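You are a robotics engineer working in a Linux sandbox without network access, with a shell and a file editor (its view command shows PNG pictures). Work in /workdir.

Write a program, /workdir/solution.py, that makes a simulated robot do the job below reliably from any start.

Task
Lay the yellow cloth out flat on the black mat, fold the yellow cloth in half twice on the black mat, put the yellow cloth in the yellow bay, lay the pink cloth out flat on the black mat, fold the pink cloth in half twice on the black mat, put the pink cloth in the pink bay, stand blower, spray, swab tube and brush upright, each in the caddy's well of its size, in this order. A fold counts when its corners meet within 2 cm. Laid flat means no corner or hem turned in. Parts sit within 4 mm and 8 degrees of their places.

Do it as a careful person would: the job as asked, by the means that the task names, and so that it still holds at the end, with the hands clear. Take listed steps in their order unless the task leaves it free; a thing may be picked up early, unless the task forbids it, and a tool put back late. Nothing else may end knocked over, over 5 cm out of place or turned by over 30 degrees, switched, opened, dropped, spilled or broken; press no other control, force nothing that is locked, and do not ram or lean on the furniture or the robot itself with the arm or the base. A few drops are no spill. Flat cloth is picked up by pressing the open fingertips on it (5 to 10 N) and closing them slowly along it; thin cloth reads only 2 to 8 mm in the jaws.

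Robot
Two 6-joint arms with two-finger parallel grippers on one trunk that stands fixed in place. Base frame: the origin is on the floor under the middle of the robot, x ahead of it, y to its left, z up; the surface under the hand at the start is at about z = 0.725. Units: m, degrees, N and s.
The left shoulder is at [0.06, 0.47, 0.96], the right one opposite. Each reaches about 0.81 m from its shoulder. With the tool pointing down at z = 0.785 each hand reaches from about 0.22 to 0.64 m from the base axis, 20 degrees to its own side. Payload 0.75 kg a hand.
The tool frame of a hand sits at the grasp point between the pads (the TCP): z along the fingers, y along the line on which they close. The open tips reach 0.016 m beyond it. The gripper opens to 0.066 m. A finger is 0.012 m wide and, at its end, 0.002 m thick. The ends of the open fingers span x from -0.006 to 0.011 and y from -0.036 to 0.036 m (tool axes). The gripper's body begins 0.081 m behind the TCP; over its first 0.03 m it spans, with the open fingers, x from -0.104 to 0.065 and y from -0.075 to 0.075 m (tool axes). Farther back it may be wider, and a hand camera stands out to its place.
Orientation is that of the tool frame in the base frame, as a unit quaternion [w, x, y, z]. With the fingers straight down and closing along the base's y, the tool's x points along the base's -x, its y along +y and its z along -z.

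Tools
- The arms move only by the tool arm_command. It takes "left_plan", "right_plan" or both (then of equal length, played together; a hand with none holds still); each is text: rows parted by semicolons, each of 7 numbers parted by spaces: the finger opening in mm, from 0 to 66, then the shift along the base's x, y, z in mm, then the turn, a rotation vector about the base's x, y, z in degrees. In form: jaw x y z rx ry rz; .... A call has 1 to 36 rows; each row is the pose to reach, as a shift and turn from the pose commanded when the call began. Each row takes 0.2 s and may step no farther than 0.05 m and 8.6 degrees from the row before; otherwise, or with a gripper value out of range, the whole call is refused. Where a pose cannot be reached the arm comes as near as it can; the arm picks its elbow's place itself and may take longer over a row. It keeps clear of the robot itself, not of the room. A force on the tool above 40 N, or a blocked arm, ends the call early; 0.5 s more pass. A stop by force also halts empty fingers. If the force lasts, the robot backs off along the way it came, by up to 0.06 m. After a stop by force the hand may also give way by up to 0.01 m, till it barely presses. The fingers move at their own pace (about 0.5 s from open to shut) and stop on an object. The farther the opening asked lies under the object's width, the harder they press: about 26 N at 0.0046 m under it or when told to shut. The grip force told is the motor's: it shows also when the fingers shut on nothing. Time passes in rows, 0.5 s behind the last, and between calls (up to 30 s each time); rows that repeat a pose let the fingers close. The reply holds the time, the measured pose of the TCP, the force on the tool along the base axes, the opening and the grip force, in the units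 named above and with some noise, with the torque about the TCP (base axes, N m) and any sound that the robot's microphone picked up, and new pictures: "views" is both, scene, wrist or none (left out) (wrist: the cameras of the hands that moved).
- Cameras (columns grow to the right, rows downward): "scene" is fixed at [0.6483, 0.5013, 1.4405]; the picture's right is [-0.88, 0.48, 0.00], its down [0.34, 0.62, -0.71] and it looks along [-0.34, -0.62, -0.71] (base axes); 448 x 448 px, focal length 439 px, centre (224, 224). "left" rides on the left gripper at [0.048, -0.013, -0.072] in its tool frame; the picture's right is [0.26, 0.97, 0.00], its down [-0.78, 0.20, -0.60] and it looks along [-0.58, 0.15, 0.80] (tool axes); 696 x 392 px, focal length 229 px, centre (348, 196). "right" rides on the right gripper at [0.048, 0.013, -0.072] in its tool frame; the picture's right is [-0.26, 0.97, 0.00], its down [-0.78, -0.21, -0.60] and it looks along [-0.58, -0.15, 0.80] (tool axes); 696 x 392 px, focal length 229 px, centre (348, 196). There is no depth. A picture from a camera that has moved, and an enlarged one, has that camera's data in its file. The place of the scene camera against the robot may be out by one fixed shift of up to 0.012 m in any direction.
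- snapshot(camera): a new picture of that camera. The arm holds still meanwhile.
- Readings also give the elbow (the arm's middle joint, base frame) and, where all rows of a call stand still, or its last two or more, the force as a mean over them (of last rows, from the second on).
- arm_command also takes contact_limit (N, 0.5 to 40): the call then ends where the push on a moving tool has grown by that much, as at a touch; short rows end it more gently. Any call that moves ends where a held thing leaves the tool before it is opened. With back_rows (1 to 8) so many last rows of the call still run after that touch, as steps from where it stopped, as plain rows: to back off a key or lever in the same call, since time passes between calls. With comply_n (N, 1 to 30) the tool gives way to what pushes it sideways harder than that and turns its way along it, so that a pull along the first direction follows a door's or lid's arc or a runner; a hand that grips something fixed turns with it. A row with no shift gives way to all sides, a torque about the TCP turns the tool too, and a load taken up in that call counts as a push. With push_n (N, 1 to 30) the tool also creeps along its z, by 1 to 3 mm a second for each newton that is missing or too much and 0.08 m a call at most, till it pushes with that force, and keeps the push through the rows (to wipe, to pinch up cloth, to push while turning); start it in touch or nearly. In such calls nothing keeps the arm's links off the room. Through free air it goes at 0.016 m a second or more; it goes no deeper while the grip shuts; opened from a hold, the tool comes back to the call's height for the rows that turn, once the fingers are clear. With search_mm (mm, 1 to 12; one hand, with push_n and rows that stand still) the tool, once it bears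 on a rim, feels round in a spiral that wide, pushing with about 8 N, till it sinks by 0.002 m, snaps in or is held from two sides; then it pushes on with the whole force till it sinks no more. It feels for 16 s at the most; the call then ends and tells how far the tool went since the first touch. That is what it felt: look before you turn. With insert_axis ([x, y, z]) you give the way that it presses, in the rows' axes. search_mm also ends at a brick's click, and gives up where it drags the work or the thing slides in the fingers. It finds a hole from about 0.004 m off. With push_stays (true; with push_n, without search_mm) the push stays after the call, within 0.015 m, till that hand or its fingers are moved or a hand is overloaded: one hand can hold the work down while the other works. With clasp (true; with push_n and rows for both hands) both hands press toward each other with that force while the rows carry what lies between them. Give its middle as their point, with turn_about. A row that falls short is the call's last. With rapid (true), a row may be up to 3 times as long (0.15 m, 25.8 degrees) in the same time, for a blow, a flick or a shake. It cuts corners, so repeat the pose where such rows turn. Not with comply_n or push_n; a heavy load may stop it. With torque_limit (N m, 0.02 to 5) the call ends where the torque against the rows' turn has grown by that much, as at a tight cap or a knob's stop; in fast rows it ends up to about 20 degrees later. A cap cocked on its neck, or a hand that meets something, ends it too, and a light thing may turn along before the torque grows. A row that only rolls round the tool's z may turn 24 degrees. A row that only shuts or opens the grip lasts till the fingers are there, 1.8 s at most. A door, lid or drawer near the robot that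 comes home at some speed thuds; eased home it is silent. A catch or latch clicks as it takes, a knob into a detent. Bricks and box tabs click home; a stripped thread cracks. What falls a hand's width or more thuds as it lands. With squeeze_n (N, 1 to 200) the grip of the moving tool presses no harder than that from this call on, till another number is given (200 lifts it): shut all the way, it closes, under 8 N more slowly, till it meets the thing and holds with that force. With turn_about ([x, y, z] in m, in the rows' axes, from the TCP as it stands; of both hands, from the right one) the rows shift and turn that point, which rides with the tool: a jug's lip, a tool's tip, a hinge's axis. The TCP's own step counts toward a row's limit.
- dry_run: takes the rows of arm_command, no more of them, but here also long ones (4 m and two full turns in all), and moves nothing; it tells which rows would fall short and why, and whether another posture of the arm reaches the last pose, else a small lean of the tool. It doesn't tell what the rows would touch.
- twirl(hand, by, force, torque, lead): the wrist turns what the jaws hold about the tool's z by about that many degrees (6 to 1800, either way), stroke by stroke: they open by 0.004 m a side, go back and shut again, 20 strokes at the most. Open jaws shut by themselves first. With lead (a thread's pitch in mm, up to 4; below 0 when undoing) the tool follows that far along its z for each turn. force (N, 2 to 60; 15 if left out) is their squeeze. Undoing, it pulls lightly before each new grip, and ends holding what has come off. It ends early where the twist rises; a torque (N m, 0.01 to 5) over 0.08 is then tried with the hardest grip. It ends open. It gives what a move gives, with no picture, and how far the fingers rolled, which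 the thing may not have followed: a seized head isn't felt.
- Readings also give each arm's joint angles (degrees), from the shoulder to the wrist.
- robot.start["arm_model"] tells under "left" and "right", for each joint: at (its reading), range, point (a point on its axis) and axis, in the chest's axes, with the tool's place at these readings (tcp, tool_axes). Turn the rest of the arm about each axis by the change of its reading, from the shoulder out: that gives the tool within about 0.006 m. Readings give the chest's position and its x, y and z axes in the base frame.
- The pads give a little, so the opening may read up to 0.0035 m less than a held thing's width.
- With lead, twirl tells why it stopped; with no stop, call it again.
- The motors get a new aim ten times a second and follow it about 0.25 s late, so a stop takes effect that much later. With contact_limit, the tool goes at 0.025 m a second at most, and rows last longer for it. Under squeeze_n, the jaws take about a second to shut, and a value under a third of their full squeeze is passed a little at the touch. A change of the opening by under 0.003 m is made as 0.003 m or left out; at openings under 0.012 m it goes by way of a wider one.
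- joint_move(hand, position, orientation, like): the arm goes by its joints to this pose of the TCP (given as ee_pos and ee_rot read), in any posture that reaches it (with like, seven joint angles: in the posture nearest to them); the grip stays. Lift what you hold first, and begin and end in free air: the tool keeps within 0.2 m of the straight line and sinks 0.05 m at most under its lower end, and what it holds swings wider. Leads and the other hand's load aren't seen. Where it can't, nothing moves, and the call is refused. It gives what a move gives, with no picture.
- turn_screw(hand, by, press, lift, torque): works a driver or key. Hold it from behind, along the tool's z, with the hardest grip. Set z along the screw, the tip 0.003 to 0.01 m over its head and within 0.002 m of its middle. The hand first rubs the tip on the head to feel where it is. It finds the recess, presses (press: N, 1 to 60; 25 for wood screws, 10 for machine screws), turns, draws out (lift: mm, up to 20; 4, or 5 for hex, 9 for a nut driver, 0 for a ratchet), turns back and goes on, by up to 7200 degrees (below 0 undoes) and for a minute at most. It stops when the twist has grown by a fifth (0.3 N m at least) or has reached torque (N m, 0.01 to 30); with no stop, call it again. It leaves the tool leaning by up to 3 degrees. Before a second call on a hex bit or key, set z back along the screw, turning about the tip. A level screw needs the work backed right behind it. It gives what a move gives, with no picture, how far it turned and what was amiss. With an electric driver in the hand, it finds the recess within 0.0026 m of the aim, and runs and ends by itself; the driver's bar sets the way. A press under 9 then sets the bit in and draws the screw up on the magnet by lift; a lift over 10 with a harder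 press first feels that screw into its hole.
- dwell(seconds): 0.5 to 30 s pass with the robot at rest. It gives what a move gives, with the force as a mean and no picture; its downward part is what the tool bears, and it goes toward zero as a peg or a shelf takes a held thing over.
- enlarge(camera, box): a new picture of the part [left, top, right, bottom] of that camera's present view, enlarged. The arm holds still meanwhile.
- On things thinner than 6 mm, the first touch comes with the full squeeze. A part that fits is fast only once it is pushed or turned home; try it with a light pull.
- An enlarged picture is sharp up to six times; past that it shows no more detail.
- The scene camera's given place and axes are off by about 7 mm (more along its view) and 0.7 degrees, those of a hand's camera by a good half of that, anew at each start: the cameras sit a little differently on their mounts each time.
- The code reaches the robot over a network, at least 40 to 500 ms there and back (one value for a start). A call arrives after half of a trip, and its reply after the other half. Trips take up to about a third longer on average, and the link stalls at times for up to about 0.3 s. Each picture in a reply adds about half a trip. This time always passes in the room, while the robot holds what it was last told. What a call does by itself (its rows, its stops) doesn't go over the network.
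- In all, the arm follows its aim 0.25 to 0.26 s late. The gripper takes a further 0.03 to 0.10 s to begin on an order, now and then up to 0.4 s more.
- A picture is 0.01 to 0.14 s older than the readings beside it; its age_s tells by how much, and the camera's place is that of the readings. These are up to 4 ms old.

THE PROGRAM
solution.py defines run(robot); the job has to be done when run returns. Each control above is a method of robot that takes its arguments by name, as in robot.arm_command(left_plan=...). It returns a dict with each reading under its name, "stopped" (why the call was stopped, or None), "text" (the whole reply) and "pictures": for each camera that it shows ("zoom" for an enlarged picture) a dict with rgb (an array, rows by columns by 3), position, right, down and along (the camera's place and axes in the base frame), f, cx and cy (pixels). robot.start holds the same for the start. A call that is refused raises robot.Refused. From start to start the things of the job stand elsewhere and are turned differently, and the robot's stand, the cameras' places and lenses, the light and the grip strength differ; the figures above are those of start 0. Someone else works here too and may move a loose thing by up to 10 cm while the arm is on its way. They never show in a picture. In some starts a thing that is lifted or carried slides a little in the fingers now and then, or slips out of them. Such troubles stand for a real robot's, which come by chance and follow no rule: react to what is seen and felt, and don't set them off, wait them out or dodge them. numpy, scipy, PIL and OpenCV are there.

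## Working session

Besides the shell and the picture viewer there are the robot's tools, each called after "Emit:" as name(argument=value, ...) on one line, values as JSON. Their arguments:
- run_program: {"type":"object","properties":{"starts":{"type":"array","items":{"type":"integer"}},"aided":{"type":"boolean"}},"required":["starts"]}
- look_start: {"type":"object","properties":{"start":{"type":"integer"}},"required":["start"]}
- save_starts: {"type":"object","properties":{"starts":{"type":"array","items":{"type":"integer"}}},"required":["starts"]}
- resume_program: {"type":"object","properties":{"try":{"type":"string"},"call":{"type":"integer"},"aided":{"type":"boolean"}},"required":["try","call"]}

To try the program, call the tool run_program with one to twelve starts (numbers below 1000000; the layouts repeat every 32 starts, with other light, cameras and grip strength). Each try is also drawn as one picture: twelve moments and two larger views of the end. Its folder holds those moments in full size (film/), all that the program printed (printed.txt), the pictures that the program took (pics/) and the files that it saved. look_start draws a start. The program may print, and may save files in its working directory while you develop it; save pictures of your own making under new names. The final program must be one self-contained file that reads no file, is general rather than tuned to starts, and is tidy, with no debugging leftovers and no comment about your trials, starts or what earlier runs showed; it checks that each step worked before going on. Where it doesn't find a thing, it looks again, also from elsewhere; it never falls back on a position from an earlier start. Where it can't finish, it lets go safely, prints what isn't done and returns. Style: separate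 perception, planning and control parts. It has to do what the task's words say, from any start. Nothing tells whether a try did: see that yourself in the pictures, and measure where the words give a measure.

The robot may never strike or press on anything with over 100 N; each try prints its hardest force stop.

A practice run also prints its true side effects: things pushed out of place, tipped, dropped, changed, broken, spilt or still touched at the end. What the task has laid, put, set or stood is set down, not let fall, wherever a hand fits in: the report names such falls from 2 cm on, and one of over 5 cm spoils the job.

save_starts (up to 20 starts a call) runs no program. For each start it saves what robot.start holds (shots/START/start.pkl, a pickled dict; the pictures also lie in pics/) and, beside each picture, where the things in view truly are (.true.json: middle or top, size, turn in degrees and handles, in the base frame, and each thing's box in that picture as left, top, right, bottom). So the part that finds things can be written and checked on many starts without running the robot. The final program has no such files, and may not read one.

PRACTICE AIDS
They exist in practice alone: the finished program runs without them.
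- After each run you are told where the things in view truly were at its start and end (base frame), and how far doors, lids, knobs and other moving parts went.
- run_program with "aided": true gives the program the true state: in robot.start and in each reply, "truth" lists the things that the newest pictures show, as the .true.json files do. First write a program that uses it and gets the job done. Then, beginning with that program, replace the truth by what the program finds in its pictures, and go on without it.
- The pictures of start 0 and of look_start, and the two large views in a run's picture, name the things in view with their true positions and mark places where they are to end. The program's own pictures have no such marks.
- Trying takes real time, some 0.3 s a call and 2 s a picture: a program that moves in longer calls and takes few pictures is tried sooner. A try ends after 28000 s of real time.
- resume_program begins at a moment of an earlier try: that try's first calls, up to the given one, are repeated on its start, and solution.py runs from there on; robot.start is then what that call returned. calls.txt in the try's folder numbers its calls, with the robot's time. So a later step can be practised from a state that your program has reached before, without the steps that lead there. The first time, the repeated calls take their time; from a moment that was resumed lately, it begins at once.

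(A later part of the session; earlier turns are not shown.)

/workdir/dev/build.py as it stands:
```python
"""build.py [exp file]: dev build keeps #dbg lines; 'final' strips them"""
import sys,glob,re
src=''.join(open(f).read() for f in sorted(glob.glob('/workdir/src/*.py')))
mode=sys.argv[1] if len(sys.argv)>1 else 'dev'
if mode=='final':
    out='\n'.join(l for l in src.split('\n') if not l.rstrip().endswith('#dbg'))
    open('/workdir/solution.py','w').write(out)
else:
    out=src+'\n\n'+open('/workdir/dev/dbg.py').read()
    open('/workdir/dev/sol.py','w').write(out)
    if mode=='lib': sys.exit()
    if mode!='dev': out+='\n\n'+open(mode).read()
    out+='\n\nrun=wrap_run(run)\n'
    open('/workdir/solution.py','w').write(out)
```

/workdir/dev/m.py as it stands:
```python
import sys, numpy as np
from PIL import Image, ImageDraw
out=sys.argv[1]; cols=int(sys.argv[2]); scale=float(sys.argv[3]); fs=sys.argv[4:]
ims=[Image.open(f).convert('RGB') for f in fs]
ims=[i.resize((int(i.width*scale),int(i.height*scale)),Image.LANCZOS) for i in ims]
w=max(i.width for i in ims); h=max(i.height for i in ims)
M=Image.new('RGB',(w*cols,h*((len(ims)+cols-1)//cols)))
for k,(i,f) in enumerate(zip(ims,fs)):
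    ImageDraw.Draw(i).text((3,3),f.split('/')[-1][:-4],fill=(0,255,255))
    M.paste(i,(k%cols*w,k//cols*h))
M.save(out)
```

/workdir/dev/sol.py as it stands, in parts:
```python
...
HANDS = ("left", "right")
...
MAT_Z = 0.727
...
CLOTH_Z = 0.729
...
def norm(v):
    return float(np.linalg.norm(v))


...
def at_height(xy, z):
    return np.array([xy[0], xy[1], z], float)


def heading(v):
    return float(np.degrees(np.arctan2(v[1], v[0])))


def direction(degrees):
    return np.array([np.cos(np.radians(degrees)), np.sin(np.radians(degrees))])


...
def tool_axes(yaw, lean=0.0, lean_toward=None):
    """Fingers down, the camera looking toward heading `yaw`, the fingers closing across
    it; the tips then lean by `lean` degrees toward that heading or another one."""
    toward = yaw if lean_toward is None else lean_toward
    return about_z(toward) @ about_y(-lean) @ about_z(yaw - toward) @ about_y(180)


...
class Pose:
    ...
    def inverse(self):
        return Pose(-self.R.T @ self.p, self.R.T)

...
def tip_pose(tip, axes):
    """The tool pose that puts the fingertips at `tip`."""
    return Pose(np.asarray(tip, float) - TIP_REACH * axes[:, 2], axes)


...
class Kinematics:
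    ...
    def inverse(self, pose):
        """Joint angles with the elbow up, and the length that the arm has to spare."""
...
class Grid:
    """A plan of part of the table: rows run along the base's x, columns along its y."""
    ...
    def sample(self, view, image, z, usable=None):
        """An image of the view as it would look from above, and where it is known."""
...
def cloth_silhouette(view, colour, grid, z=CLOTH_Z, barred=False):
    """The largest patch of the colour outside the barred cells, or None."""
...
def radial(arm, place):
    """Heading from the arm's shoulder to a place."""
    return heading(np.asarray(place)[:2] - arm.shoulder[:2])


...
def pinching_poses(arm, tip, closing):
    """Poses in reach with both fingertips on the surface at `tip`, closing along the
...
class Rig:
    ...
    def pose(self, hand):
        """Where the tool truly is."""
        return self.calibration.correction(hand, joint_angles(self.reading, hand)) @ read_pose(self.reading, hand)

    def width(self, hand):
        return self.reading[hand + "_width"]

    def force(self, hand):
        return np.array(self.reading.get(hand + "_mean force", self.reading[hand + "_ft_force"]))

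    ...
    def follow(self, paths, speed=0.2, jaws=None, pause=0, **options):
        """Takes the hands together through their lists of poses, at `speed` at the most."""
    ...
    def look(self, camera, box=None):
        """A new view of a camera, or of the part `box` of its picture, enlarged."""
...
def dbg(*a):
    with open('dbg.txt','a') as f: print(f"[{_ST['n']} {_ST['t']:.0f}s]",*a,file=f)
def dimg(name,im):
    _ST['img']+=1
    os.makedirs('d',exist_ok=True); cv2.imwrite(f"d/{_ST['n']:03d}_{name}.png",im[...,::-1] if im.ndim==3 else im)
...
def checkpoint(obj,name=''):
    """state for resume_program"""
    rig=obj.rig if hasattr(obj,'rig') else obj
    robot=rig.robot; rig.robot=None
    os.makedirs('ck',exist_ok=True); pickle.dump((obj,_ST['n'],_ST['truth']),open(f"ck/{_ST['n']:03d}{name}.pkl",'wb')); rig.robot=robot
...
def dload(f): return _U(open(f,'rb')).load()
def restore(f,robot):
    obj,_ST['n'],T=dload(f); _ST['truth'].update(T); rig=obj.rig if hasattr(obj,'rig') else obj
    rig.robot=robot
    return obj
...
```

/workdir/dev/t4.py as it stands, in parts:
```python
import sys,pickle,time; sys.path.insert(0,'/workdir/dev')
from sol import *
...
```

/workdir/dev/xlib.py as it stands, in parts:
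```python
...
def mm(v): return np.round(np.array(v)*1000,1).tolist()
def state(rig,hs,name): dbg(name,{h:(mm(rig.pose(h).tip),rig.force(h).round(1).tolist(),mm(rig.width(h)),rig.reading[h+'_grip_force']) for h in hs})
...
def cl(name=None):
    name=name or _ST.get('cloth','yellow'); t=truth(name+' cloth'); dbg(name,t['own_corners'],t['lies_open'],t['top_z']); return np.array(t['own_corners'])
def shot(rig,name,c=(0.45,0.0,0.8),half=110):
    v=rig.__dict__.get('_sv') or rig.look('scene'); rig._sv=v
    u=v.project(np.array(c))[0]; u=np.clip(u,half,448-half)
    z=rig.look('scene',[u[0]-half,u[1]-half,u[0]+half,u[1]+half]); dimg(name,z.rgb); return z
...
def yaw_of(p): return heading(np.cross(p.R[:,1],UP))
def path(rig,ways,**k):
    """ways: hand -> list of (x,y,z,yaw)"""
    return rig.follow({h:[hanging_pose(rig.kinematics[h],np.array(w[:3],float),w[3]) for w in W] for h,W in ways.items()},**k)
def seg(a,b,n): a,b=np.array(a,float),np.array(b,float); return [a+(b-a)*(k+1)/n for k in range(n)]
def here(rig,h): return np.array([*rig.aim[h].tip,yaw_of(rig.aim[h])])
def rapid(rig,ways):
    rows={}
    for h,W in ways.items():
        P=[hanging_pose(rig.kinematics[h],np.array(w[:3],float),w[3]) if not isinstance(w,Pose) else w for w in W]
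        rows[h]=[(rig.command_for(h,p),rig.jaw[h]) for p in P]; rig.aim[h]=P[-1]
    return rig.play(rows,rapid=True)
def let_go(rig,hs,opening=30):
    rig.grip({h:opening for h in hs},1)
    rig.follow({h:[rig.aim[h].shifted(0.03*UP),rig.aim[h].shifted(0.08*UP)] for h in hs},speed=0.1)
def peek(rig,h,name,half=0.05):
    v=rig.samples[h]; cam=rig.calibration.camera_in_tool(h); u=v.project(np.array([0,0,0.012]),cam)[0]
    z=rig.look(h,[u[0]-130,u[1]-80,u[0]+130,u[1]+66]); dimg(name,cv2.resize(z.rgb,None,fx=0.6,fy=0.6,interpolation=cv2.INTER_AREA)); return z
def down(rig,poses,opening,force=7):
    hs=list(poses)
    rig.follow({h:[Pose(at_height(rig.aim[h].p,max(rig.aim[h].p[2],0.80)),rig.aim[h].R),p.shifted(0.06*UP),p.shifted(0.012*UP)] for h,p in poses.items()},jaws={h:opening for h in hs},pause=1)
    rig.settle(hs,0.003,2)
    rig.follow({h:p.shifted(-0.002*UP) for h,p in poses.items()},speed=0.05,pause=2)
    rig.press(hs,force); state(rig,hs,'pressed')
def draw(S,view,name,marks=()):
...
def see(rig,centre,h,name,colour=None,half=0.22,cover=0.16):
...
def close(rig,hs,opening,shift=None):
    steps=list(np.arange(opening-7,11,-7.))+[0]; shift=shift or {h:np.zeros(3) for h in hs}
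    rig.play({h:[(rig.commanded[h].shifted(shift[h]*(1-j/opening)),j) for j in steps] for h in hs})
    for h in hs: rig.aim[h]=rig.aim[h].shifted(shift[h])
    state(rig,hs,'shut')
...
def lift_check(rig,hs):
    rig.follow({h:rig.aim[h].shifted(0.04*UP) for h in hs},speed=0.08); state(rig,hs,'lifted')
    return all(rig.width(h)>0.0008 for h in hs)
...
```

```bash
cd /workdir; python3 dev/runs.py 014 'VARIANT|lifted|see|grip|rror|STOP|real' . 0.6
```

```text
== 014_start200
[0 0s] VARIANT yellow 0
[43 59s] see init area 0.31 hidden 0.000
[49 71s] lifted {left: ([398.1, 125.9, 759.6], [0.9, 0.0, -1.3], 2.8, 32.8)}
[55 86s] see comet area 0.41 hidden 0.000
[61 102s] lifted {right: ([422.1, -123.9, 763.5], [1.8, 0.8, -1.3], 2.8, 4.3)}
[67 117s] see kite area 0.46 hidden 0.000
[67 117s] left grip [0.4304 0.023 ] yaw -86 lean 12
[67 117s] right grip [ 0.4543 -0.2029] yaw 94 lean 12
[75 132s] lifted {left: ([427.1, 24.0, 757.6], [0.4, 0.1, -2.0], 2.8, 31.4), right: ([455.0, -202.6, 766.2], [-0.3, 0.4, -2.2], 2.4, 24.2)}
[83 148s] see half area 0.57 hidden 0.000
[83 148s] left grip [0.5523 0.1636] yaw 52 lean 12
[83 148s] right grip [0.4366 0.0133] yaw 52 lean 12
[90 165s] lifted {left: ([552.7, 160.6, 756.8], [0.7, -0.5, -1.7], 2.0, 27.7), right: ([438.3, 11.4, 758.8], [0.6, 2.4, -1.1], 2.4, 4.7)}
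[97 181s] see flat area 0.82 hidden 0.000
[97 181s] real time 359 cpu 12
== 014_start201
[0 0s] VARIANT pink 0
[43 60s] see init area 0.28 hidden 0.000
[54 82s] lifted {left: ([341.6, 287.7, 765.8], [1.2, -0.5, -1.8], 2.2, 4.3)}
[60 100s] see comet area 0.35 hidden 0.000
[67 116s] lifted {right: ([295.3, -107.2, 764.1], [-0.3, 0.9, -1.5], 2.3, 28.1)}
[73 132s] see kite area 0.66 hidden 0.000
[73 132s] left grip [ 0.454  -0.0259] yaw -85 lean 18
[73 132s] right grip [ 0.4635 -0.2162] yaw 95 lean 12
[82 153s] lifted {left: ([450.3, -28.5, 761.9], [4.1, -5.1, -1.7], 2.2, 28.2), right: ([464.9, -215.8, 766.1], [0.3, 0.7, -1.1], 1.8, 15.0)}
[90 169s] see half area 0.67 hidden 0.000
[90 169s] no grip left [0.5374 0.0869]
[90 169s] real time 315 cpu 11
== 014_start202
[0 0s] VARIANT yellow 180
[43 61s] see init area 0.31 hidden 0.000
[50 78s] lifted {left: ([391.2, 119.1, 761.1], [2.3, -2.4, -2.6], 4.2, 9.4)}
[56 94s] see comet area 0.36 hidden 0.000
[62 105s] lifted {right: ([398.2, -82.9, 758.8], [1.3, 2.5, -1.9], 2.6, 26.2)}
[68 121s] see kite area 0.28 hidden 0.200
[68 121s] left grip [ 0.387  -0.0465] yaw -66 lean 12
[68 121s] right grip [ 0.4684 -0.2278] yaw 114 lean 12
[69 124s] STOP stopped in row 11 (right hand): the force on the tool passed its limit at 40 N (the readings are from after the stop); the commanded pose is now the measured one time: 123.8
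[75 132s] lifted {left: ([372.1, 59.7, 858.2], [0.5, -0.1, -2.2], 0.0, 20.0), right: ([491.1, -229.9, 755.7], [2.1, 0.7, -1.7], 0.0, 18.4)}
[77 134s] real time 277 cpu 11
== 014_start203
[0 0s] VARIANT pink 180
[43 59s] see init area 0.28 hidden 0.000
[51 72s] lifted {left: ([340.7, 292.5, 764.1], [-0.5, -0.5, -1.8], 2.6, 23.1)}
[57 90s] see comet area 0.34 hidden 0.000
[64 107s] lifted {right: ([312.9, -92.3, 759.7], [0.0, 0.2, -1.8], 5.9, 2.4)}
[70 124s] see kite area 0.25 hidden 0.089
[70 124s] no grip left [ 0.4197 -0.1808]
[70 124s] real time 235 cpu 11
== 014_start204
[0 0s] VARIANT yellow 90
[43 78s] see init area 0.31 hidden 0.000
[49 93s] lifted {left: ([401.2, 130.9, 758.7], [-0.4, 0.3, -1.5], 7.7, 25.0)}
[55 110s] see comet area 0.27 hidden 0.000
[62 125s] lifted {right: ([329.3, -52.8, 759.5], [0.7, 1.3, -2.4], 2.5, 33.6)}
[68 146s] see kite area 0.41 hidden 0.000
[68 146s] left grip [ 0.4175 -0.0414] yaw -76 lean 14
[68 146s] right grip [ 0.4762 -0.2332] yaw 104 lean 12
[75 166s] lifted {left: ([414.3, -43.6, 758.0], [1.5, -1.9, -1.6], 0.0, 8.3), right: ([475.1, -233.6, 763.3], [2.1, 0.3, -1.7], 0.0, 25.9)}
[77 170s] real time 289 cpu 11
== 014_start205
[0 0s] VARIANT pink 90
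[43 76s] see init area 0.28 hidden 0.000
[54 97s] lifted {left: ([290.7, 295.3, 768.3], [0.6, 0.0, -1.7], 1.8, 22.4)}
[60 116s] see comet area 0.35 hidden 0.000
[66 140s] lifted {right: ([299.1, -98.8, 769.0], [1.0, 1.7, -0.8], 8.6, 5.6)}
[72 160s] see kite area 0.42 hidden 0.000
[72 160s] left grip [0.414  0.0214] yaw -80 lean 12
[72 160s] right grip [ 0.4726 -0.2219] yaw 100 lean 12
[81 183s] lifted {left: ([414.3, 18.0, 763.7], [2.5, -2.4, -1.1], 2.2, 26.2), right: ([472.9, -223.7, 764.3], [1.0, -0.4, -1.7], 0.0, 23.6)}
[83 187s] real time 315 cpu 11
```

View /workdir/view/a.png

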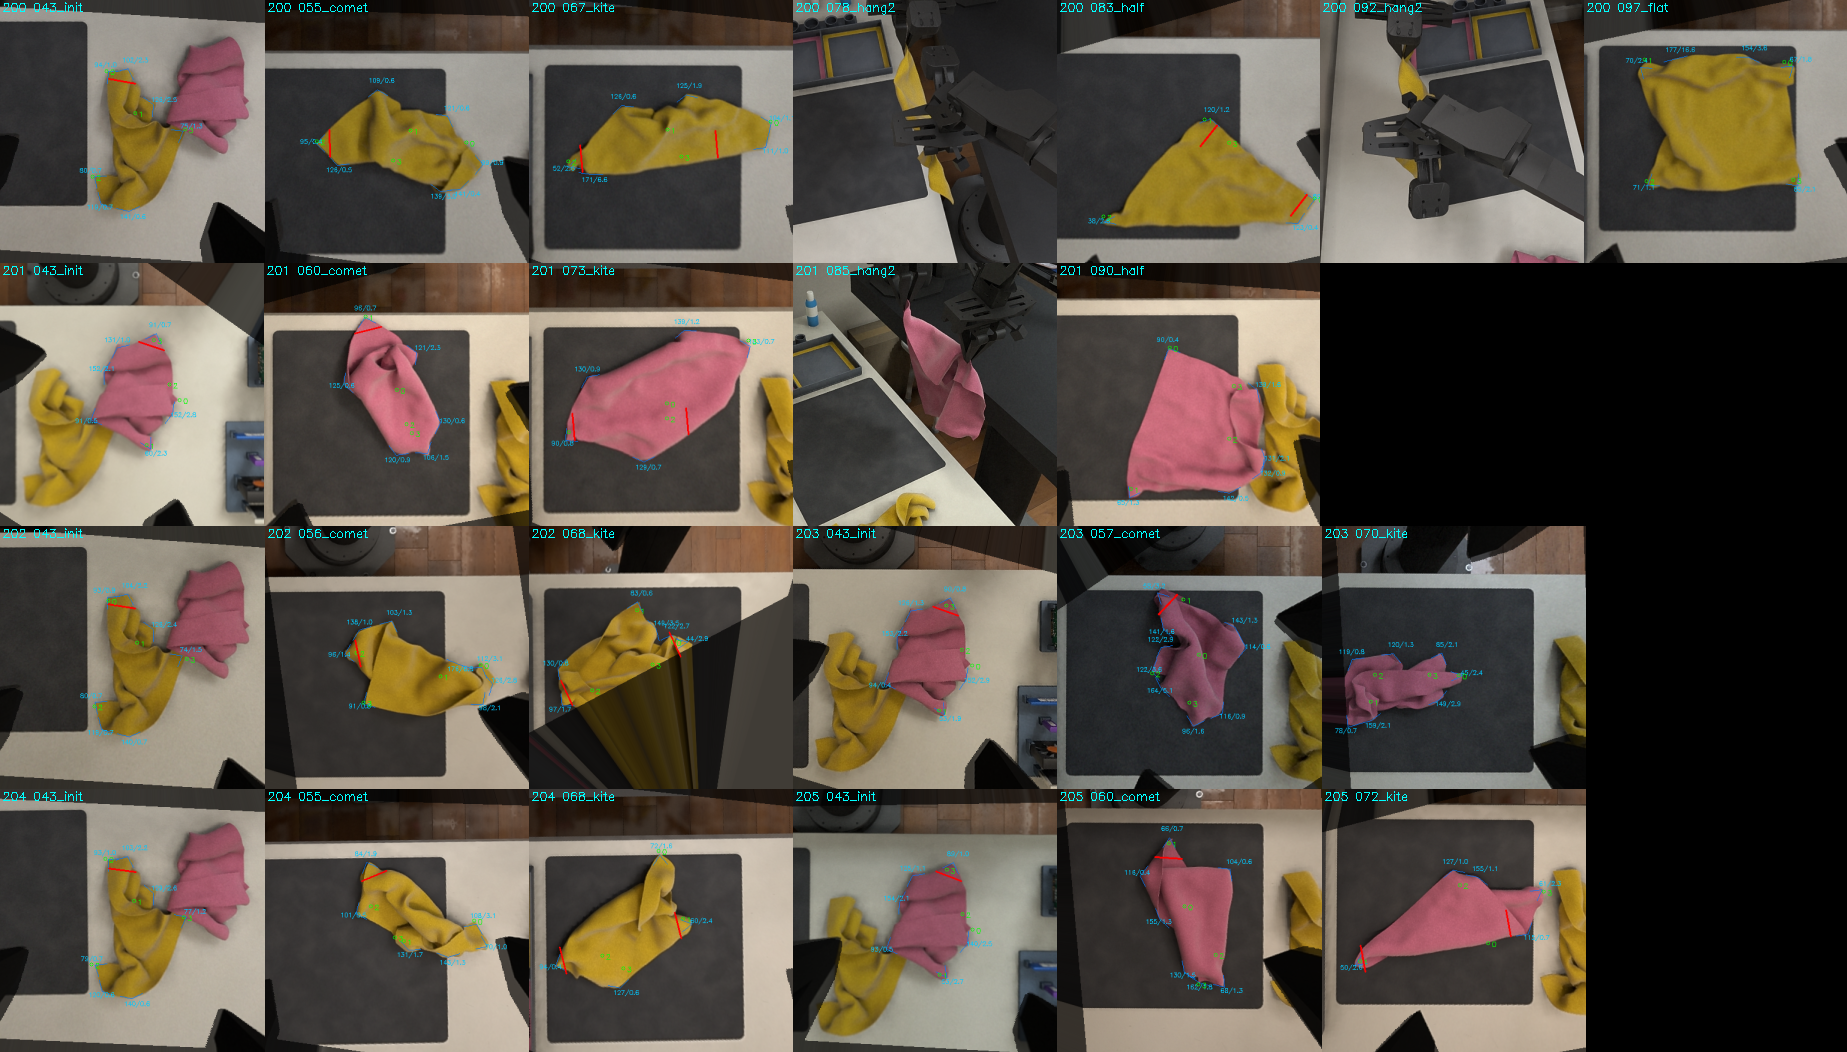

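```bash
cd /workdir; python3 dev/runs.py 014 'pressed|shut|hang|laid|yaw' x 0.6 202,203,204,205 | cut -c1-200; ls runs/014_start203/film; python3 dev/m.py view/a.png 4 1 $(ls runs/014_start203/film/* | sed -n '7,12p') $(ls runs/014_start202/film/* | sed -n '10,11p')
```

```text
== 014_start202
[48 69s] pressed {left: ([393.0, 121.0, 726.1], [-2.0, 2.8, 7.5], 44.8, 0.0)}
[49 76s] shut {left: ([393.1, 117.2, 726.0], [-0.7, 0.6, 6.1], 4.2, 9.1)}
[50 78s] yaw -8.911116652390518 -91.95199147836101
[51 83s] hang {left: ([372.9, -134.1, 1056.8], [-2.5, 5.2, -2.2], 4.2, 9.5)}
[52 86s] laid {left: ([435.1, 100.2, 745.1], [0.1, -0.7, 0.7], 4.2, 9.6)}
[60 101s] pressed {right: ([396.6, -80.7, 729.7], [-3.2, -3.0, 6.7], 44.5, 0.0)}
[61 103s] shut {right: ([400.7, -79.7, 730.2], [-1.2, -0.9, 5.3], 2.6, 26.3)}
[62 105s] yaw 101.26478067008452 -69.86369657175187
[63 111s] hang {right: ([355.9, 92.5, 1070.9], [-2.0, -4.0, -1.8], 2.6, 26.5)}
[64 115s] laid {right: ([458.5, -213.2, 746.1], [0.1, 0.7, 0.4], 2.6, 25.8)}
[68 121s] left grip [ 0.387  -0.0465] yaw -66 lean 12
[68 121s] right grip [ 0.4684 -0.2278] yaw 114 lean 12
[73 129s] pressed {left: ([372.5, 59.9, 822.7], [-0.0, 0.7, 1.0], 45.1, 0.1), right: ([497.1, -225.7, 731.4], [0.8, -0.1, 7.2], 44.8, 0.0)}
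[74 131s] shut {left: ([372.4, 59.4, 821.6], [-0.2, 0.2, 0.7], 0.0, 20.1), right: ([496.6, -229.2, 728.8], [0.5, -0.2, 3.5], 0.0, 18.1)}
== 014_start203
[49 69s] pressed {left: ([340.3, 294.0, 725.2], [-2.1, 1.4, 7.7], 44.4, 0.0)}
[50 71s] shut {left: ([341.9, 291.4, 725.4], [-1.4, 0.6, 5.0], 2.6, 23.2)}
[51 72s] yaw -19.324559812233367 -156.90089860894605
[52 78s] hang {left: ([318.4, -104.3, 1054.7], [-0.0, -0.4, 0.3], 2.2, 23.1)}
[53 82s] laid {left: ([499.3, -17.6, 735.9], [-0.1, -0.9, 2.3], 2.2, 22.8)}
[62 98s] pressed {right: ([316.2, -96.2, 726.3], [-2.5, -4.0, 6.7], 44.4, 0.2)}
[63 106s] shut {right: ([314.6, -90.9, 726.8], [-1.0, -1.4, 5.2], 7.0, 4.4)}
[64 107s] yaw 46.29768826485318 -69.86369657175186
[65 112s] hang {right: ([354.9, 96.1, 1067.8], [-2.3, -4.6, -2.1], 3.3, 22.6)}
[66 116s] laid {right: ([457.1, -207.2, 744.7], [-0.1, 0.0, -0.3], 3.3, 22.2)}
== 014_start204
[47 88s] pressed {left: ([400.6, 128.1, 726.3], [-3.0, 2.8, 6.0], 45.0, 0.1)}
[48 91s] shut {left: ([403.0, 126.9, 726.6], [-2.0, 1.3, 5.0], 8.1, 25.1)}
[49 93s] yaw -8.13414436070287 -92.08820355737103
[50 98s] hang {left: ([377.8, -131.9, 1056.7], [-2.9, 5.5, -2.1], 7.7, 24.4)}
[51 102s] laid {left: ([438.9, 101.8, 741.7], [-0.7, -1.4, 0.4], 7.7, 24.7)}
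[60 121s] pressed {right: ([329.6, -53.4, 727.1], [-3.2, -3.8, 6.7], 45.0, 0.0)}
[61 123s] shut {right: ([330.2, -49.8, 727.2], [-1.9, -1.6, 6.1], 2.8, 33.3)}
[62 125s] yaw 22.382049531495156 184.9150263697817
[63 132s] hang {right: ([356.4, 94.4, 1069.1], [-2.4, -4.7, -2.4], 2.5, 32.8)}
[64 136s] laid {right: ([458.2, -208.4, 745.9], [0.1, -0.6, 1.0], 2.5, 33.2)}
[68 146s] left grip [ 0.4175 -0.0414] yaw -76 lean 14
[68 146s] right grip [ 0.4762 -0.2332] yaw 104 lean 12
[73 158s] pressed {left: ([419.2, -42.9, 731.7], [-3.1, 5.6, 6.3], 44.6, 0.1), right: ([477.2, -233.3, 730.7], [-0.9, -0.8, 7.2], 45.0, 0.3)}
[74 165s] shut {left: ([416.0, -47.1, 731.7], [-1.9, 2.2, 5.1], 0.0, 8.5), right: ([475.4, -233.0, 730.5], [-3.1, -1.5, 9.2], 0.0, 25.4)}
== 014_start205
[52 92s] pressed {left: ([290.2, 296.4, 726.8], [-1.5, 2.0, 9.5], 44.6, 0.1)}
[53 95s] shut {left: ([290.5, 294.8, 727.1], [-0.6, 0.2, 7.1], 1.8, 22.8)}
[54 97s] yaw -20.485257733720957 -157.1780242723738
[55 103s] hang {left: ([315.2, -101.6, 1056.8], [0.2, 0.4, 0.2], 1.8, 21.8)}
[56 107s] laid {left: ([496.4, -19.3, 734.2], [0.3, 0.0, -0.5], 1.8, 22.6)}
[64 126s] pressed {right: ([300.4, -97.4, 729.4], [0.8, -0.6, 6.7], 44.6, 0.0)}
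[65 138s] shut {right: ([300.0, -96.8, 729.6], [0.1, -0.1, 4.3], 8.6, 5.7)}
[66 140s] yaw -2.812035868872357 184.92749952669254
[67 147s] hang {right: ([354.3, 91.3, 1065.8], [-0.7, -1.6, -0.5], 7.2, 23.3)}
[68 151s] laid {right: ([454.6, -211.1, 744.4], [0.5, -0.4, 1.0], 6.8, 22.9)}
[72 160s] left grip [0.414  0.0214] yaw -80 lean 12
[72 160s] right grip [ 0.4726 -0.2219] yaw 100 lean 12
[79 174s] pressed {left: ([416.9, 17.8, 731.1], [-2.6, 2.8, 7.4], 45.4, 0.1), right: ([473.6, -222.6, 729.7], [-2.2, -0.4, 5.9], 45.4, 0.1)}
[80 182s] shut {left: ([415.6, 14.9, 730.9], [-2.1, 2.0, 5.0], 2.2, 26.9), right: ([473.7, -222.8, 729.7], [-2.6, -1.0, 5.3], 0.0, 24.0)}
00_0s.png
01_13s.png
02_19s.png
03_31s.png
04_44s.png
05_59s.png
06_65s.png
07_78s.png
08_90s.png
09_105s.png
10_112s.png
11_124s.png
```

View /workdir/view/a.png

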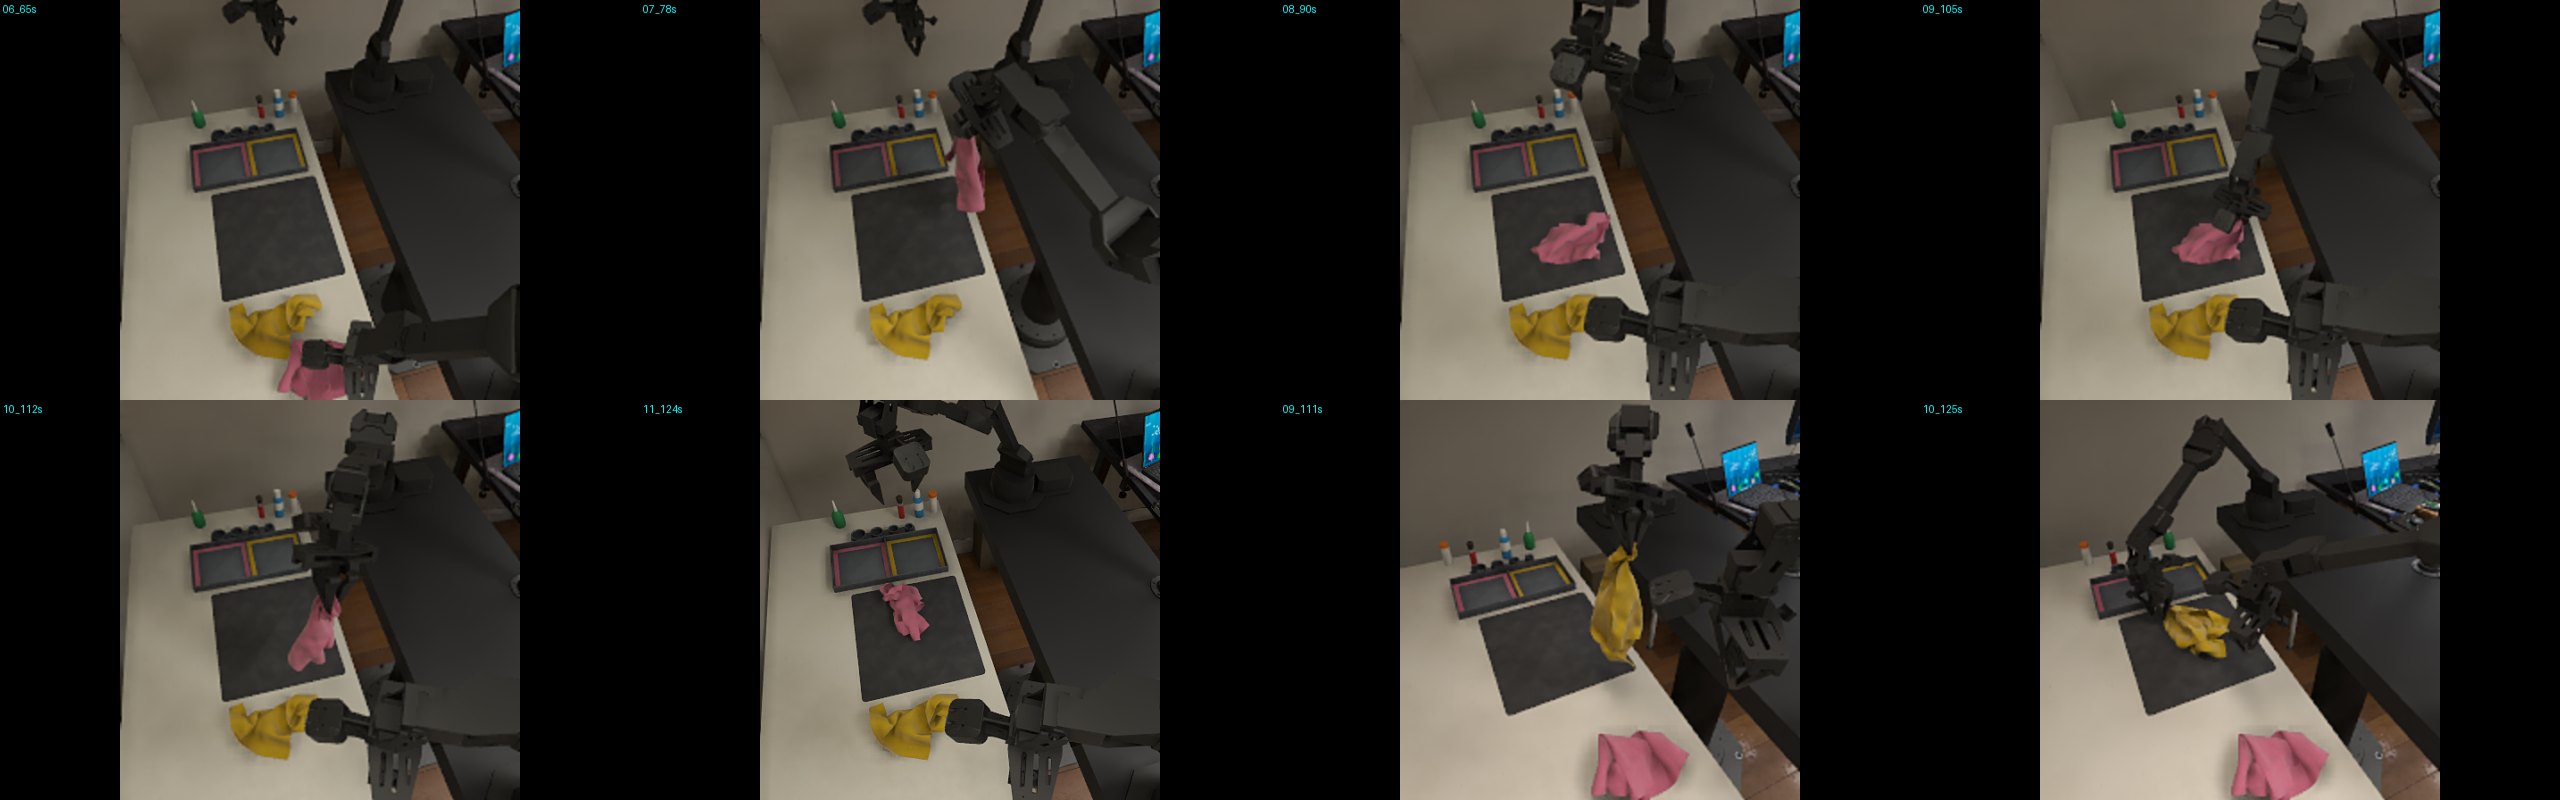

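```bash
cd /workdir; cat > dev/lg.py <<'E'
import sys,pickle,glob,re,numpy as np
r=glob.glob(f'/workdir/runs/{sys.argv[1]}*')[0]; a,b=int(sys.argv[2]),int(sys.argv[3]); h=sys.argv[4] if len(sys.argv)>4 else None
for n,name,k,rep,t in pickle.load(open(r+'/log.pkl','rb')):
    if a<=n<=b:
        extra=[l for l in rep['text'].split('\n') if not re.match(r'(left_|right_|time|chest)',l)]
        print(n,name,rep.get('time'),{x:(v.count(';')+1 if 'plan' in x else v) for x,v in k.items()},' | '.join(extra)[:300])
        if h and h+'_ee_pos' in rep: print('    ',rep[h+'_ee_pos'],rep[h+'_joint angles'],rep[h+'_ft_force'],rep[h+'_width'],rep[h+'_grip_force'])
E
python3 dev/lg.py 014_start202 62 70 right; python3 dev/lg.py 014_start203 65 70 right; grep -n "yellow \[" runs/014_start202/dbg.txt;  grep -n "pink \[" runs/014_start203/dbg.txt; python3 - <<'E'
import pickle
for r,c in (('014_start202','yellow'),('014_start203','pink')):
  for n,name,k,rep,t in pickle.load(open(f'/workdir/runs/{r}/log.pkl','rb')):
    if 60<n<70:
        T=rep.get('truth'); T=T.get('things') if isinstance(T,dict) else T
        for t in T or []:
            if t['name']==c+' cloth': print(r,n,t['own_corners'])
E
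```

```text
62 arm_command 104.6 {'right_plan': 4} right joints allow a turn about the tool's z of: [220.0, -120.0]
     [0.4009, -0.081, 0.7753] [48.1, 45.8, 0.0, 74.5, 2.1, 59.3, -50.6] [1.3, 2.5, -1.9] 0.0026 26.2
63 arm_command 111.0 {'right_plan': 29} right joints allow a turn about the tool's z of: [40.0, -310.0]
     [0.3535, 0.0852, 1.0868] [61.4, 41.1, 0.0, 27.6, 2.4, 79.1, 133.8] [-2.9, -4.4, -2.1] 0.0026 26.5
64 arm_command 114.7 {'right_plan': 16} right joints allow a turn about the tool's z of: [70.0, -280.0]
     [0.4622, -0.2116, 0.7623] [32.0, 41.8, 0.0, 85.5, 2.2, 54.1, 104.6] [0.1, 0.7, 0.4] 0.0026 25.8
65 arm_command 116.2 {'right_plan': 1} right joints allow a turn about the tool's z of: [70.0, -280.0]
     [0.4614, -0.2123, 0.7603] [32.0, 41.9, 0.0, 85.9, 2.1, 53.6, 104.5] [-0.2, 0.4, 1.3] 0.0448 0.0
66 arm_command 118.0 {'right_plan': 6} right joints allow a turn about the tool's z of: [70.0, -280.0]
     [0.4635, -0.2108, 0.8372] [32.0, 34.4, 0.0, 82.7, 2.0, 64.6, 104.7] [0.0, 0.6, -1.5] 0.0448 0.1
67 arm_command 120.7 {'right_plan': 25, 'left_plan': 25} right hand out of reach, approached as far as the arm can: row 10 (row 10: joint 6 at its end (1 is at the shoulder); short by 0.013 m and 7.0 degrees) | left joints allow a turn about the tool's z of: [170.0, -170.0] | right joints allow a turn about the tool's z of: [0.0, -350.0]
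     [0.4161, -0.2007, 0.959] [35.7, 19.3, 0.0, 83.2, 3.2, 78.1, 175.0] [3.4, 2.1, -0.6] 0.0659 0.0
68 enlarge None {'camera': 'right', 'box': [0, 0, 590, 219]} 1.18 times; it has an f, cx and cy of its own
69 arm_command 123.8 {'left_plan': 16, 'right_plan': 16} left joints allow a turn about the tool's z of: [170.0, -170.0] | right joints allow a turn about the tool's z of: [20.0, -330.0] | stops so far: 1, the hardest at 40 N | stopped in row 11 (right hand): the force on the tool passed its limit at 40 N (the readings are from after the stop); the comman
     [0.506, -0.2277, 0.748] [24.5, 48.3, 0.0, 76.4, 12.4, 57.0, 154.7] [0.1, 0.4, 5.9] 0.0445 0.1
70 arm_command 125.4 {'left_plan': 22, 'right_plan': 22} right hand out of reach, approached as far as the arm can: row 5 (row 5: joint 6 at its end (1 is at the shoulder); short by 0.002 m and 6.0 degrees) | left joints allow a turn about the tool's z of: [170.0, -180.0] | right joints allow a turn about the tool's z of: [0.0, -350.0] | stops so far: 1, 
     [0.503, -0.2271, 0.7485] [24.4, 47.2, 0.0, 78.6, 13.4, 55.1, 174.9] [4.4, 1.6, 1.7] 0.0448 0.0
65 arm_command 111.7 {'right_plan': 21} right joints allow a turn about the tool's z of: [40.0, -300.0]
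     [0.3528, 0.094, 1.0848] [63.3, 42.4, 0.0, 26.1, -2.3, 78.1, 132.5] [-2.6, -4.4, -0.7] 0.0033 22.6
66 arm_command 115.5 {'right_plan': 16} right joints allow a turn about the tool's z of: [70.0, -280.0]
     [0.4603, -0.204, 0.761] [34.4, 41.1, 0.0, 87.2, -2.2, 50.8, 104.7] [-0.1, 0.0, -0.3] 0.0033 22.2
67 arm_command 116.5 {'right_plan': 1} right joints allow a turn about the tool's z of: [70.0, -280.0]
     [0.4596, -0.2047, 0.7589] [34.4, 41.2, 0.0, 87.5, -2.4, 50.4, 104.6] [1.4, 0.6, 2.0] 0.0448 0.1
68 arm_command 118.4 {'right_plan': 6} right joints allow a turn about the tool's z of: [70.0, -280.0]
     [0.461, -0.2036, 0.836] [34.4, 33.3, 0.0, 85.0, -2.2, 60.9, 104.2] [0.4, -0.4, -0.7] 0.0448 0.1
69 arm_command 124.1 {'right_plan': 25, 'left_plan': 25} left joints allow a turn about the tool's z of: [170.0, -170.0] | right joints allow a turn about the tool's z of: [240.0, -100.0]
     [0.4316, -0.1683, 1.1266] [38.9, 34.4, 0.0, 25.1, 0.4, 120.0, -69.1] [-3.7, -2.7, -2.0] 0.0659 0.1
70 enlarge None {'camera': 'right', 'box': [205, 0, 497, 202]} 1.94 times; it has an f, cx and cy of its own
8:[43 61s] yellow [[0.381, 0.099, 0.726], [0.451, 0.147, 0.726], [0.557, 0.076, 0.727], [0.478, 0.23, 0.727]] 0.29 0.776
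16:[56 94s] yellow [[0.416, 0.124, 0.73], [0.435, 0.057, 0.728], [0.396, -0.083, 0.728], [0.479, -0.071, 0.739]] 0.31 0.786
24:[68 121s] yellow [[0.383, -0.05, 0.745], [0.33, -0.11, 0.748], [0.464, -0.185, 0.741], [0.421, -0.084, 0.732]] 0.37 0.776
8:[43 59s] pink [[0.429, 0.337, 0.726], [0.504, 0.282, 0.726], [0.403, 0.32, 0.729], [0.329, 0.294, 0.726]] 0.27 0.764
16:[57 90s] pink [[0.399, -0.044, 0.728], [0.307, -0.07, 0.731], [0.43, -0.122, 0.728], [0.479, -0.06, 0.736]] 0.31 0.777
24:[70 124s] pink [[0.439, -0.062, 0.741], [0.483, -0.209, 0.747], [0.438, -0.202, 0.728], [0.438, -0.111, 0.728]] 0.24 0.771
014_start202 61 [[0.425, 0.12, 0.74], [0.437, 0.058, 0.728], [0.407, -0.101, 0.732], [0.464, -0.078, 0.728]]
014_start202 62 [[0.425, 0.12, 0.737], [0.436, 0.058, 0.728], [0.404, -0.104, 0.761], [0.456, -0.079, 0.73]]
014_start202 63 [[0.341, 0.123, 0.809], [0.397, 0.107, 0.889], [0.351, 0.108, 1.079], [0.345, 0.072, 0.879]]
014_start202 64 [[0.381, -0.048, 0.748], [0.349, -0.104, 0.761], [0.456, -0.194, 0.748], [0.421, -0.085, 0.732]]
014_start202 65 [[0.383, -0.05, 0.745], [0.341, -0.101, 0.752], [0.468, -0.185, 0.753], [0.421, -0.084, 0.732]]
014_start202 66 [[0.383, -0.05, 0.745], [0.33, -0.11, 0.748], [0.464, -0.185, 0.741], [0.421, -0.084, 0.732]]
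014_start202 67 [[0.383, -0.05, 0.745], [0.33, -0.11, 0.748], [0.464, -0.185, 0.741], [0.421, -0.084, 0.732]]
014_start202 68 [[0.383, -0.05, 0.745], [0.33, -0.11, 0.748], [0.464, -0.185, 0.741], [0.421, -0.084, 0.732]]
014_start202 69 [[0.383, -0.05, 0.745], [0.33, -0.111, 0.747], [0.465, -0.184, 0.739], [0.422, -0.084, 0.732]]
014_start203 61 [[0.399, -0.044, 0.728], [0.307, -0.069, 0.728], [0.43, -0.122, 0.728], [0.477, -0.061, 0.731]]
014_start203 62 [[0.399, -0.044, 0.728], [0.307, -0.068, 0.727], [0.43, -0.122, 0.728], [0.477, -0.061, 0.731]]
014_start203 63 [[0.399, -0.044, 0.728], [0.317, -0.075, 0.728], [0.43, -0.122, 0.728], [0.477, -0.061, 0.73]]
014_start203 64 [[0.398, -0.043, 0.728], [0.314, -0.076, 0.753], [0.429, -0.121, 0.728], [0.477, -0.061, 0.729]]
014_start203 65 [[0.417, 0.108, 0.896], [0.374, 0.097, 1.061], [0.333, 0.051, 0.962], [0.347, 0.028, 0.852]]
014_start203 66 [[0.441, -0.061, 0.742], [0.472, -0.205, 0.747], [0.438, -0.203, 0.728], [0.438, -0.111, 0.728]]
014_start203 67 [[0.438, -0.063, 0.741], [0.481, -0.204, 0.744], [0.438, -0.202, 0.728], [0.438, -0.111, 0.728]]
014_start203 68 [[0.439, -0.062, 0.741], [0.483, -0.209, 0.747], [0.438, -0.202, 0.728], [0.438, -0.111, 0.728]]
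014_start203 69 [[0.439, -0.062, 0.741], [0.483, -0.209, 0.747], [0.438, -0.202, 0.728], [0.438, -0.111, 0.728]]
```

```bash
cd /workdir; cat > dev/crop.py <<'E'
"""crop.py scale cols pkl... : rectified crops around the cloth"""
import sys,glob; sys.path.insert(0,'/workdir/dev')
from sol import *
step=float(sys.argv[1]); cols=int(sys.argv[2]); ims=[]
for a in sys.argv[3:]:
  for f in sorted(glob.glob('/workdir/runs/'+a+'*.pkl')):
    z,g,T=dload(f)[:3]; best=None
    for col in ('yellow','pink'):
        S=cloth_silhouette(z,col,g)
        if S and (best is None or norm(S.centre-(g.low+g.high)/2)<norm(best.centre-(g.low+g.high)/2)): best=S
    G=Grid(best.centre-0.16,best.centre+0.16,step/1000); im,k=G.sample(z,z.rgb,CLOTH_Z); im=im.copy(); n=int(320/step)-1
    cv2.putText(im,f.split('/runs/')[1].replace('/d/',' ')[:-4],(2,12),0,0.45,(0,255,255),1); ims.append(im[:n,:n])
while len(ims)%cols: ims.append(ims[0]*0)
cv2.imwrite('/workdir/view/a.png',np.vstack([np.hstack(ims[i:i+cols]) for i in range(0,len(ims),cols)])[...,::-1])
E
python3 dev/crop.py 0.7 4 '014_start203/d/057' '014_start203/d/070' '014_start202/d/056' '014_start202/d/068' '014_start204/d/055' '014_start204/d/068' '014_start200/d/083' '014_start200/d/097'
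```

```text
(no output)
```

View /workdir/view/a.png

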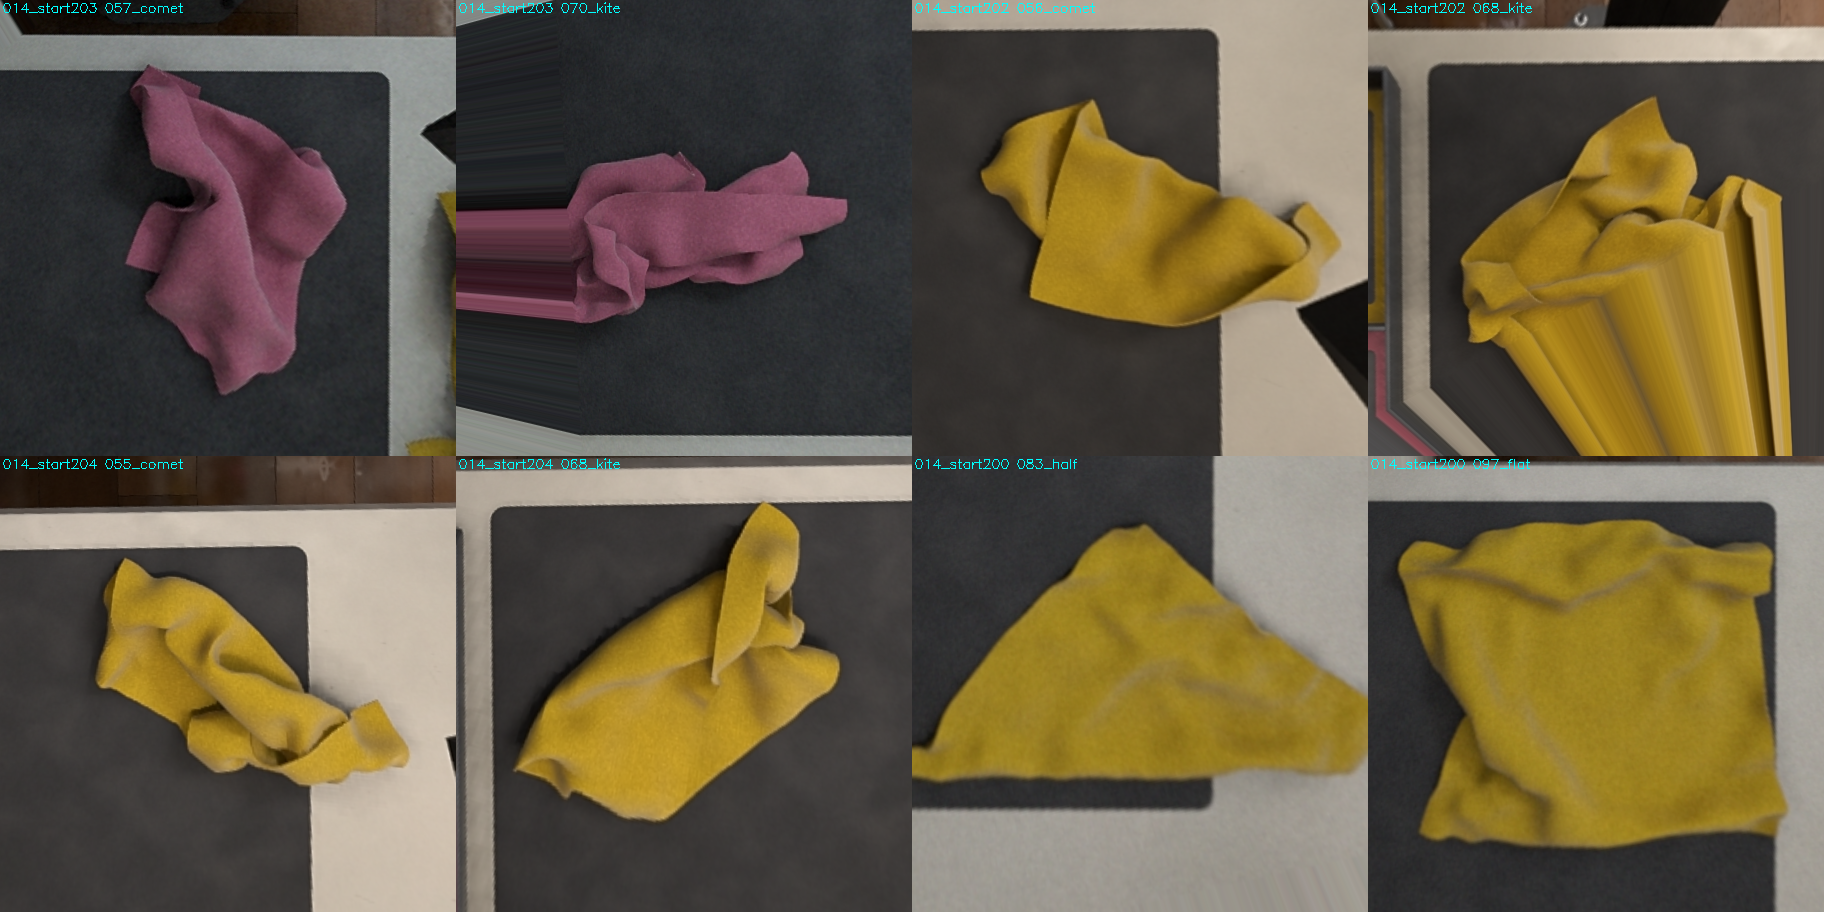

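```bash
cd /workdir; cat >> dev/xlib.py <<'E'
class Pair:
    """two hands holding an edge"""
    def __init__(s,rig,lean=14):
        s.rig=rig; s.A={h:here(rig,h) for h in HANDS}; A=s.A; s.lean=lean
        v=(A['left']-A['right'])[:2]; s.h0=heading(v); s.now=np.array([*((A['left']+A['right'])[:2]/2),A['left'][2],s.h0,norm(v)])
    def at(s,w):
        out={}
        for h,sg in zip(HANDS,(1,-1)):
            arm=s.rig.kinematics[h]; tip=at_height(w[:2]+sg*w[4]/2*direction(w[3]),w[2])
            for l in range(s.lean,81,2):
                p=tip_pose(tip,tool_axes(s.A[h][3]+w[3]-s.h0,l,radial(arm,tip)))
                if arm.inverse(p)[1]>0.015: break
            out[h]=p
        return out
    def to(s,n=1,**k):
        w=s.now.copy()
        for i,key in enumerate(('x','y','z','hd','gap')):
            if key in k: w[i]=k.pop(key)
        Q=[s.at(u) for u in seg(s.now,w,n)]; s.now=w
        return s.rig.follow({h:[q[h] for q in Q] for h in HANDS},**k)
    def fast(s,offs):
        Q=[s.at(s.now+np.array([*o,0,0])) for o in offs]; s.now=s.now+np.array([*offs[-1],0,0])
        return rapid(s.rig,{h:[q[h] for q in Q] for h in HANDS})
    def gap(s): return norm(s.rig.pose('left').tip-s.rig.pose('right').tip)
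E
cat > dev/x11.py <<'E'
exec(open('/workdir/dev/xlib.py').read())
def run(robot):
    rig=restore('/workdir/runs/014_start200/ck/097.pkl',robot)
    P={}
    for h,xy,cl_ in (('left',(0.498,0.036),45+90),('right',(0.502,-0.160),-45+90)):
        P[h]=pinching_poses(rig.kinematics[h],at_height(xy,MAT_Z),0)[0][1]; 
        P[h]=tip_pose(at_height(xy,MAT_Z),tool_axes(yaw_of(P[h]),14))
    down(rig,P,45); peek(rig,'left','l');peek(rig,'right','r'); close(rig,HANDS,45); peek(rig,'left','l');peek(rig,'right','r')
    if not lift_check(rig,HANDS): return
    checkpoint(rig)
    p=Pair(rig); p.to(4,x=0.40,y=-0.03,z=1.03,hd=90,pause=4); cl(); state(rig,HANDS,'hang'); dimg('l',rig.look('left').rgb); shot(rig,'hang',(0.4,-0.03,0.9)); checkpoint(rig)
    for k in range(6):
        p.to(gap=p.now[4]+0.012,speed=0.03,pause=2); dbg('gap',mm(p.now[4]),mm(p.gap()),[rig.force(h).round(1).tolist() for h in HANDS],[rig.width(h) for h in HANDS]); cl()
        if rig.force('right')[1]-rig.force('left')[1]>24: break
    dimg('l',rig.look('left').rgb); shot(rig,'taut',(0.4,-0.03,0.9))
    p.to(gap=p.gap()-0.006,x=0.30,z=1.005,pause=4); cl()
    p.to(8,x=0.58,y=-0.05,z=MAT_Z+0.012,speed=0.15,pause=1); cl(); state(rig,HANDS,'laid'); peek(rig,'left','l');peek(rig,'right','r'); let_go(rig,HANDS,45)
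    S=see(rig,(0.45,-0.05),'right','flat'); draw(S,S.view,'flat'); checkpoint(rig)
E
python3 dev/build.py dev/x11.py
```

```text
(no output)
```

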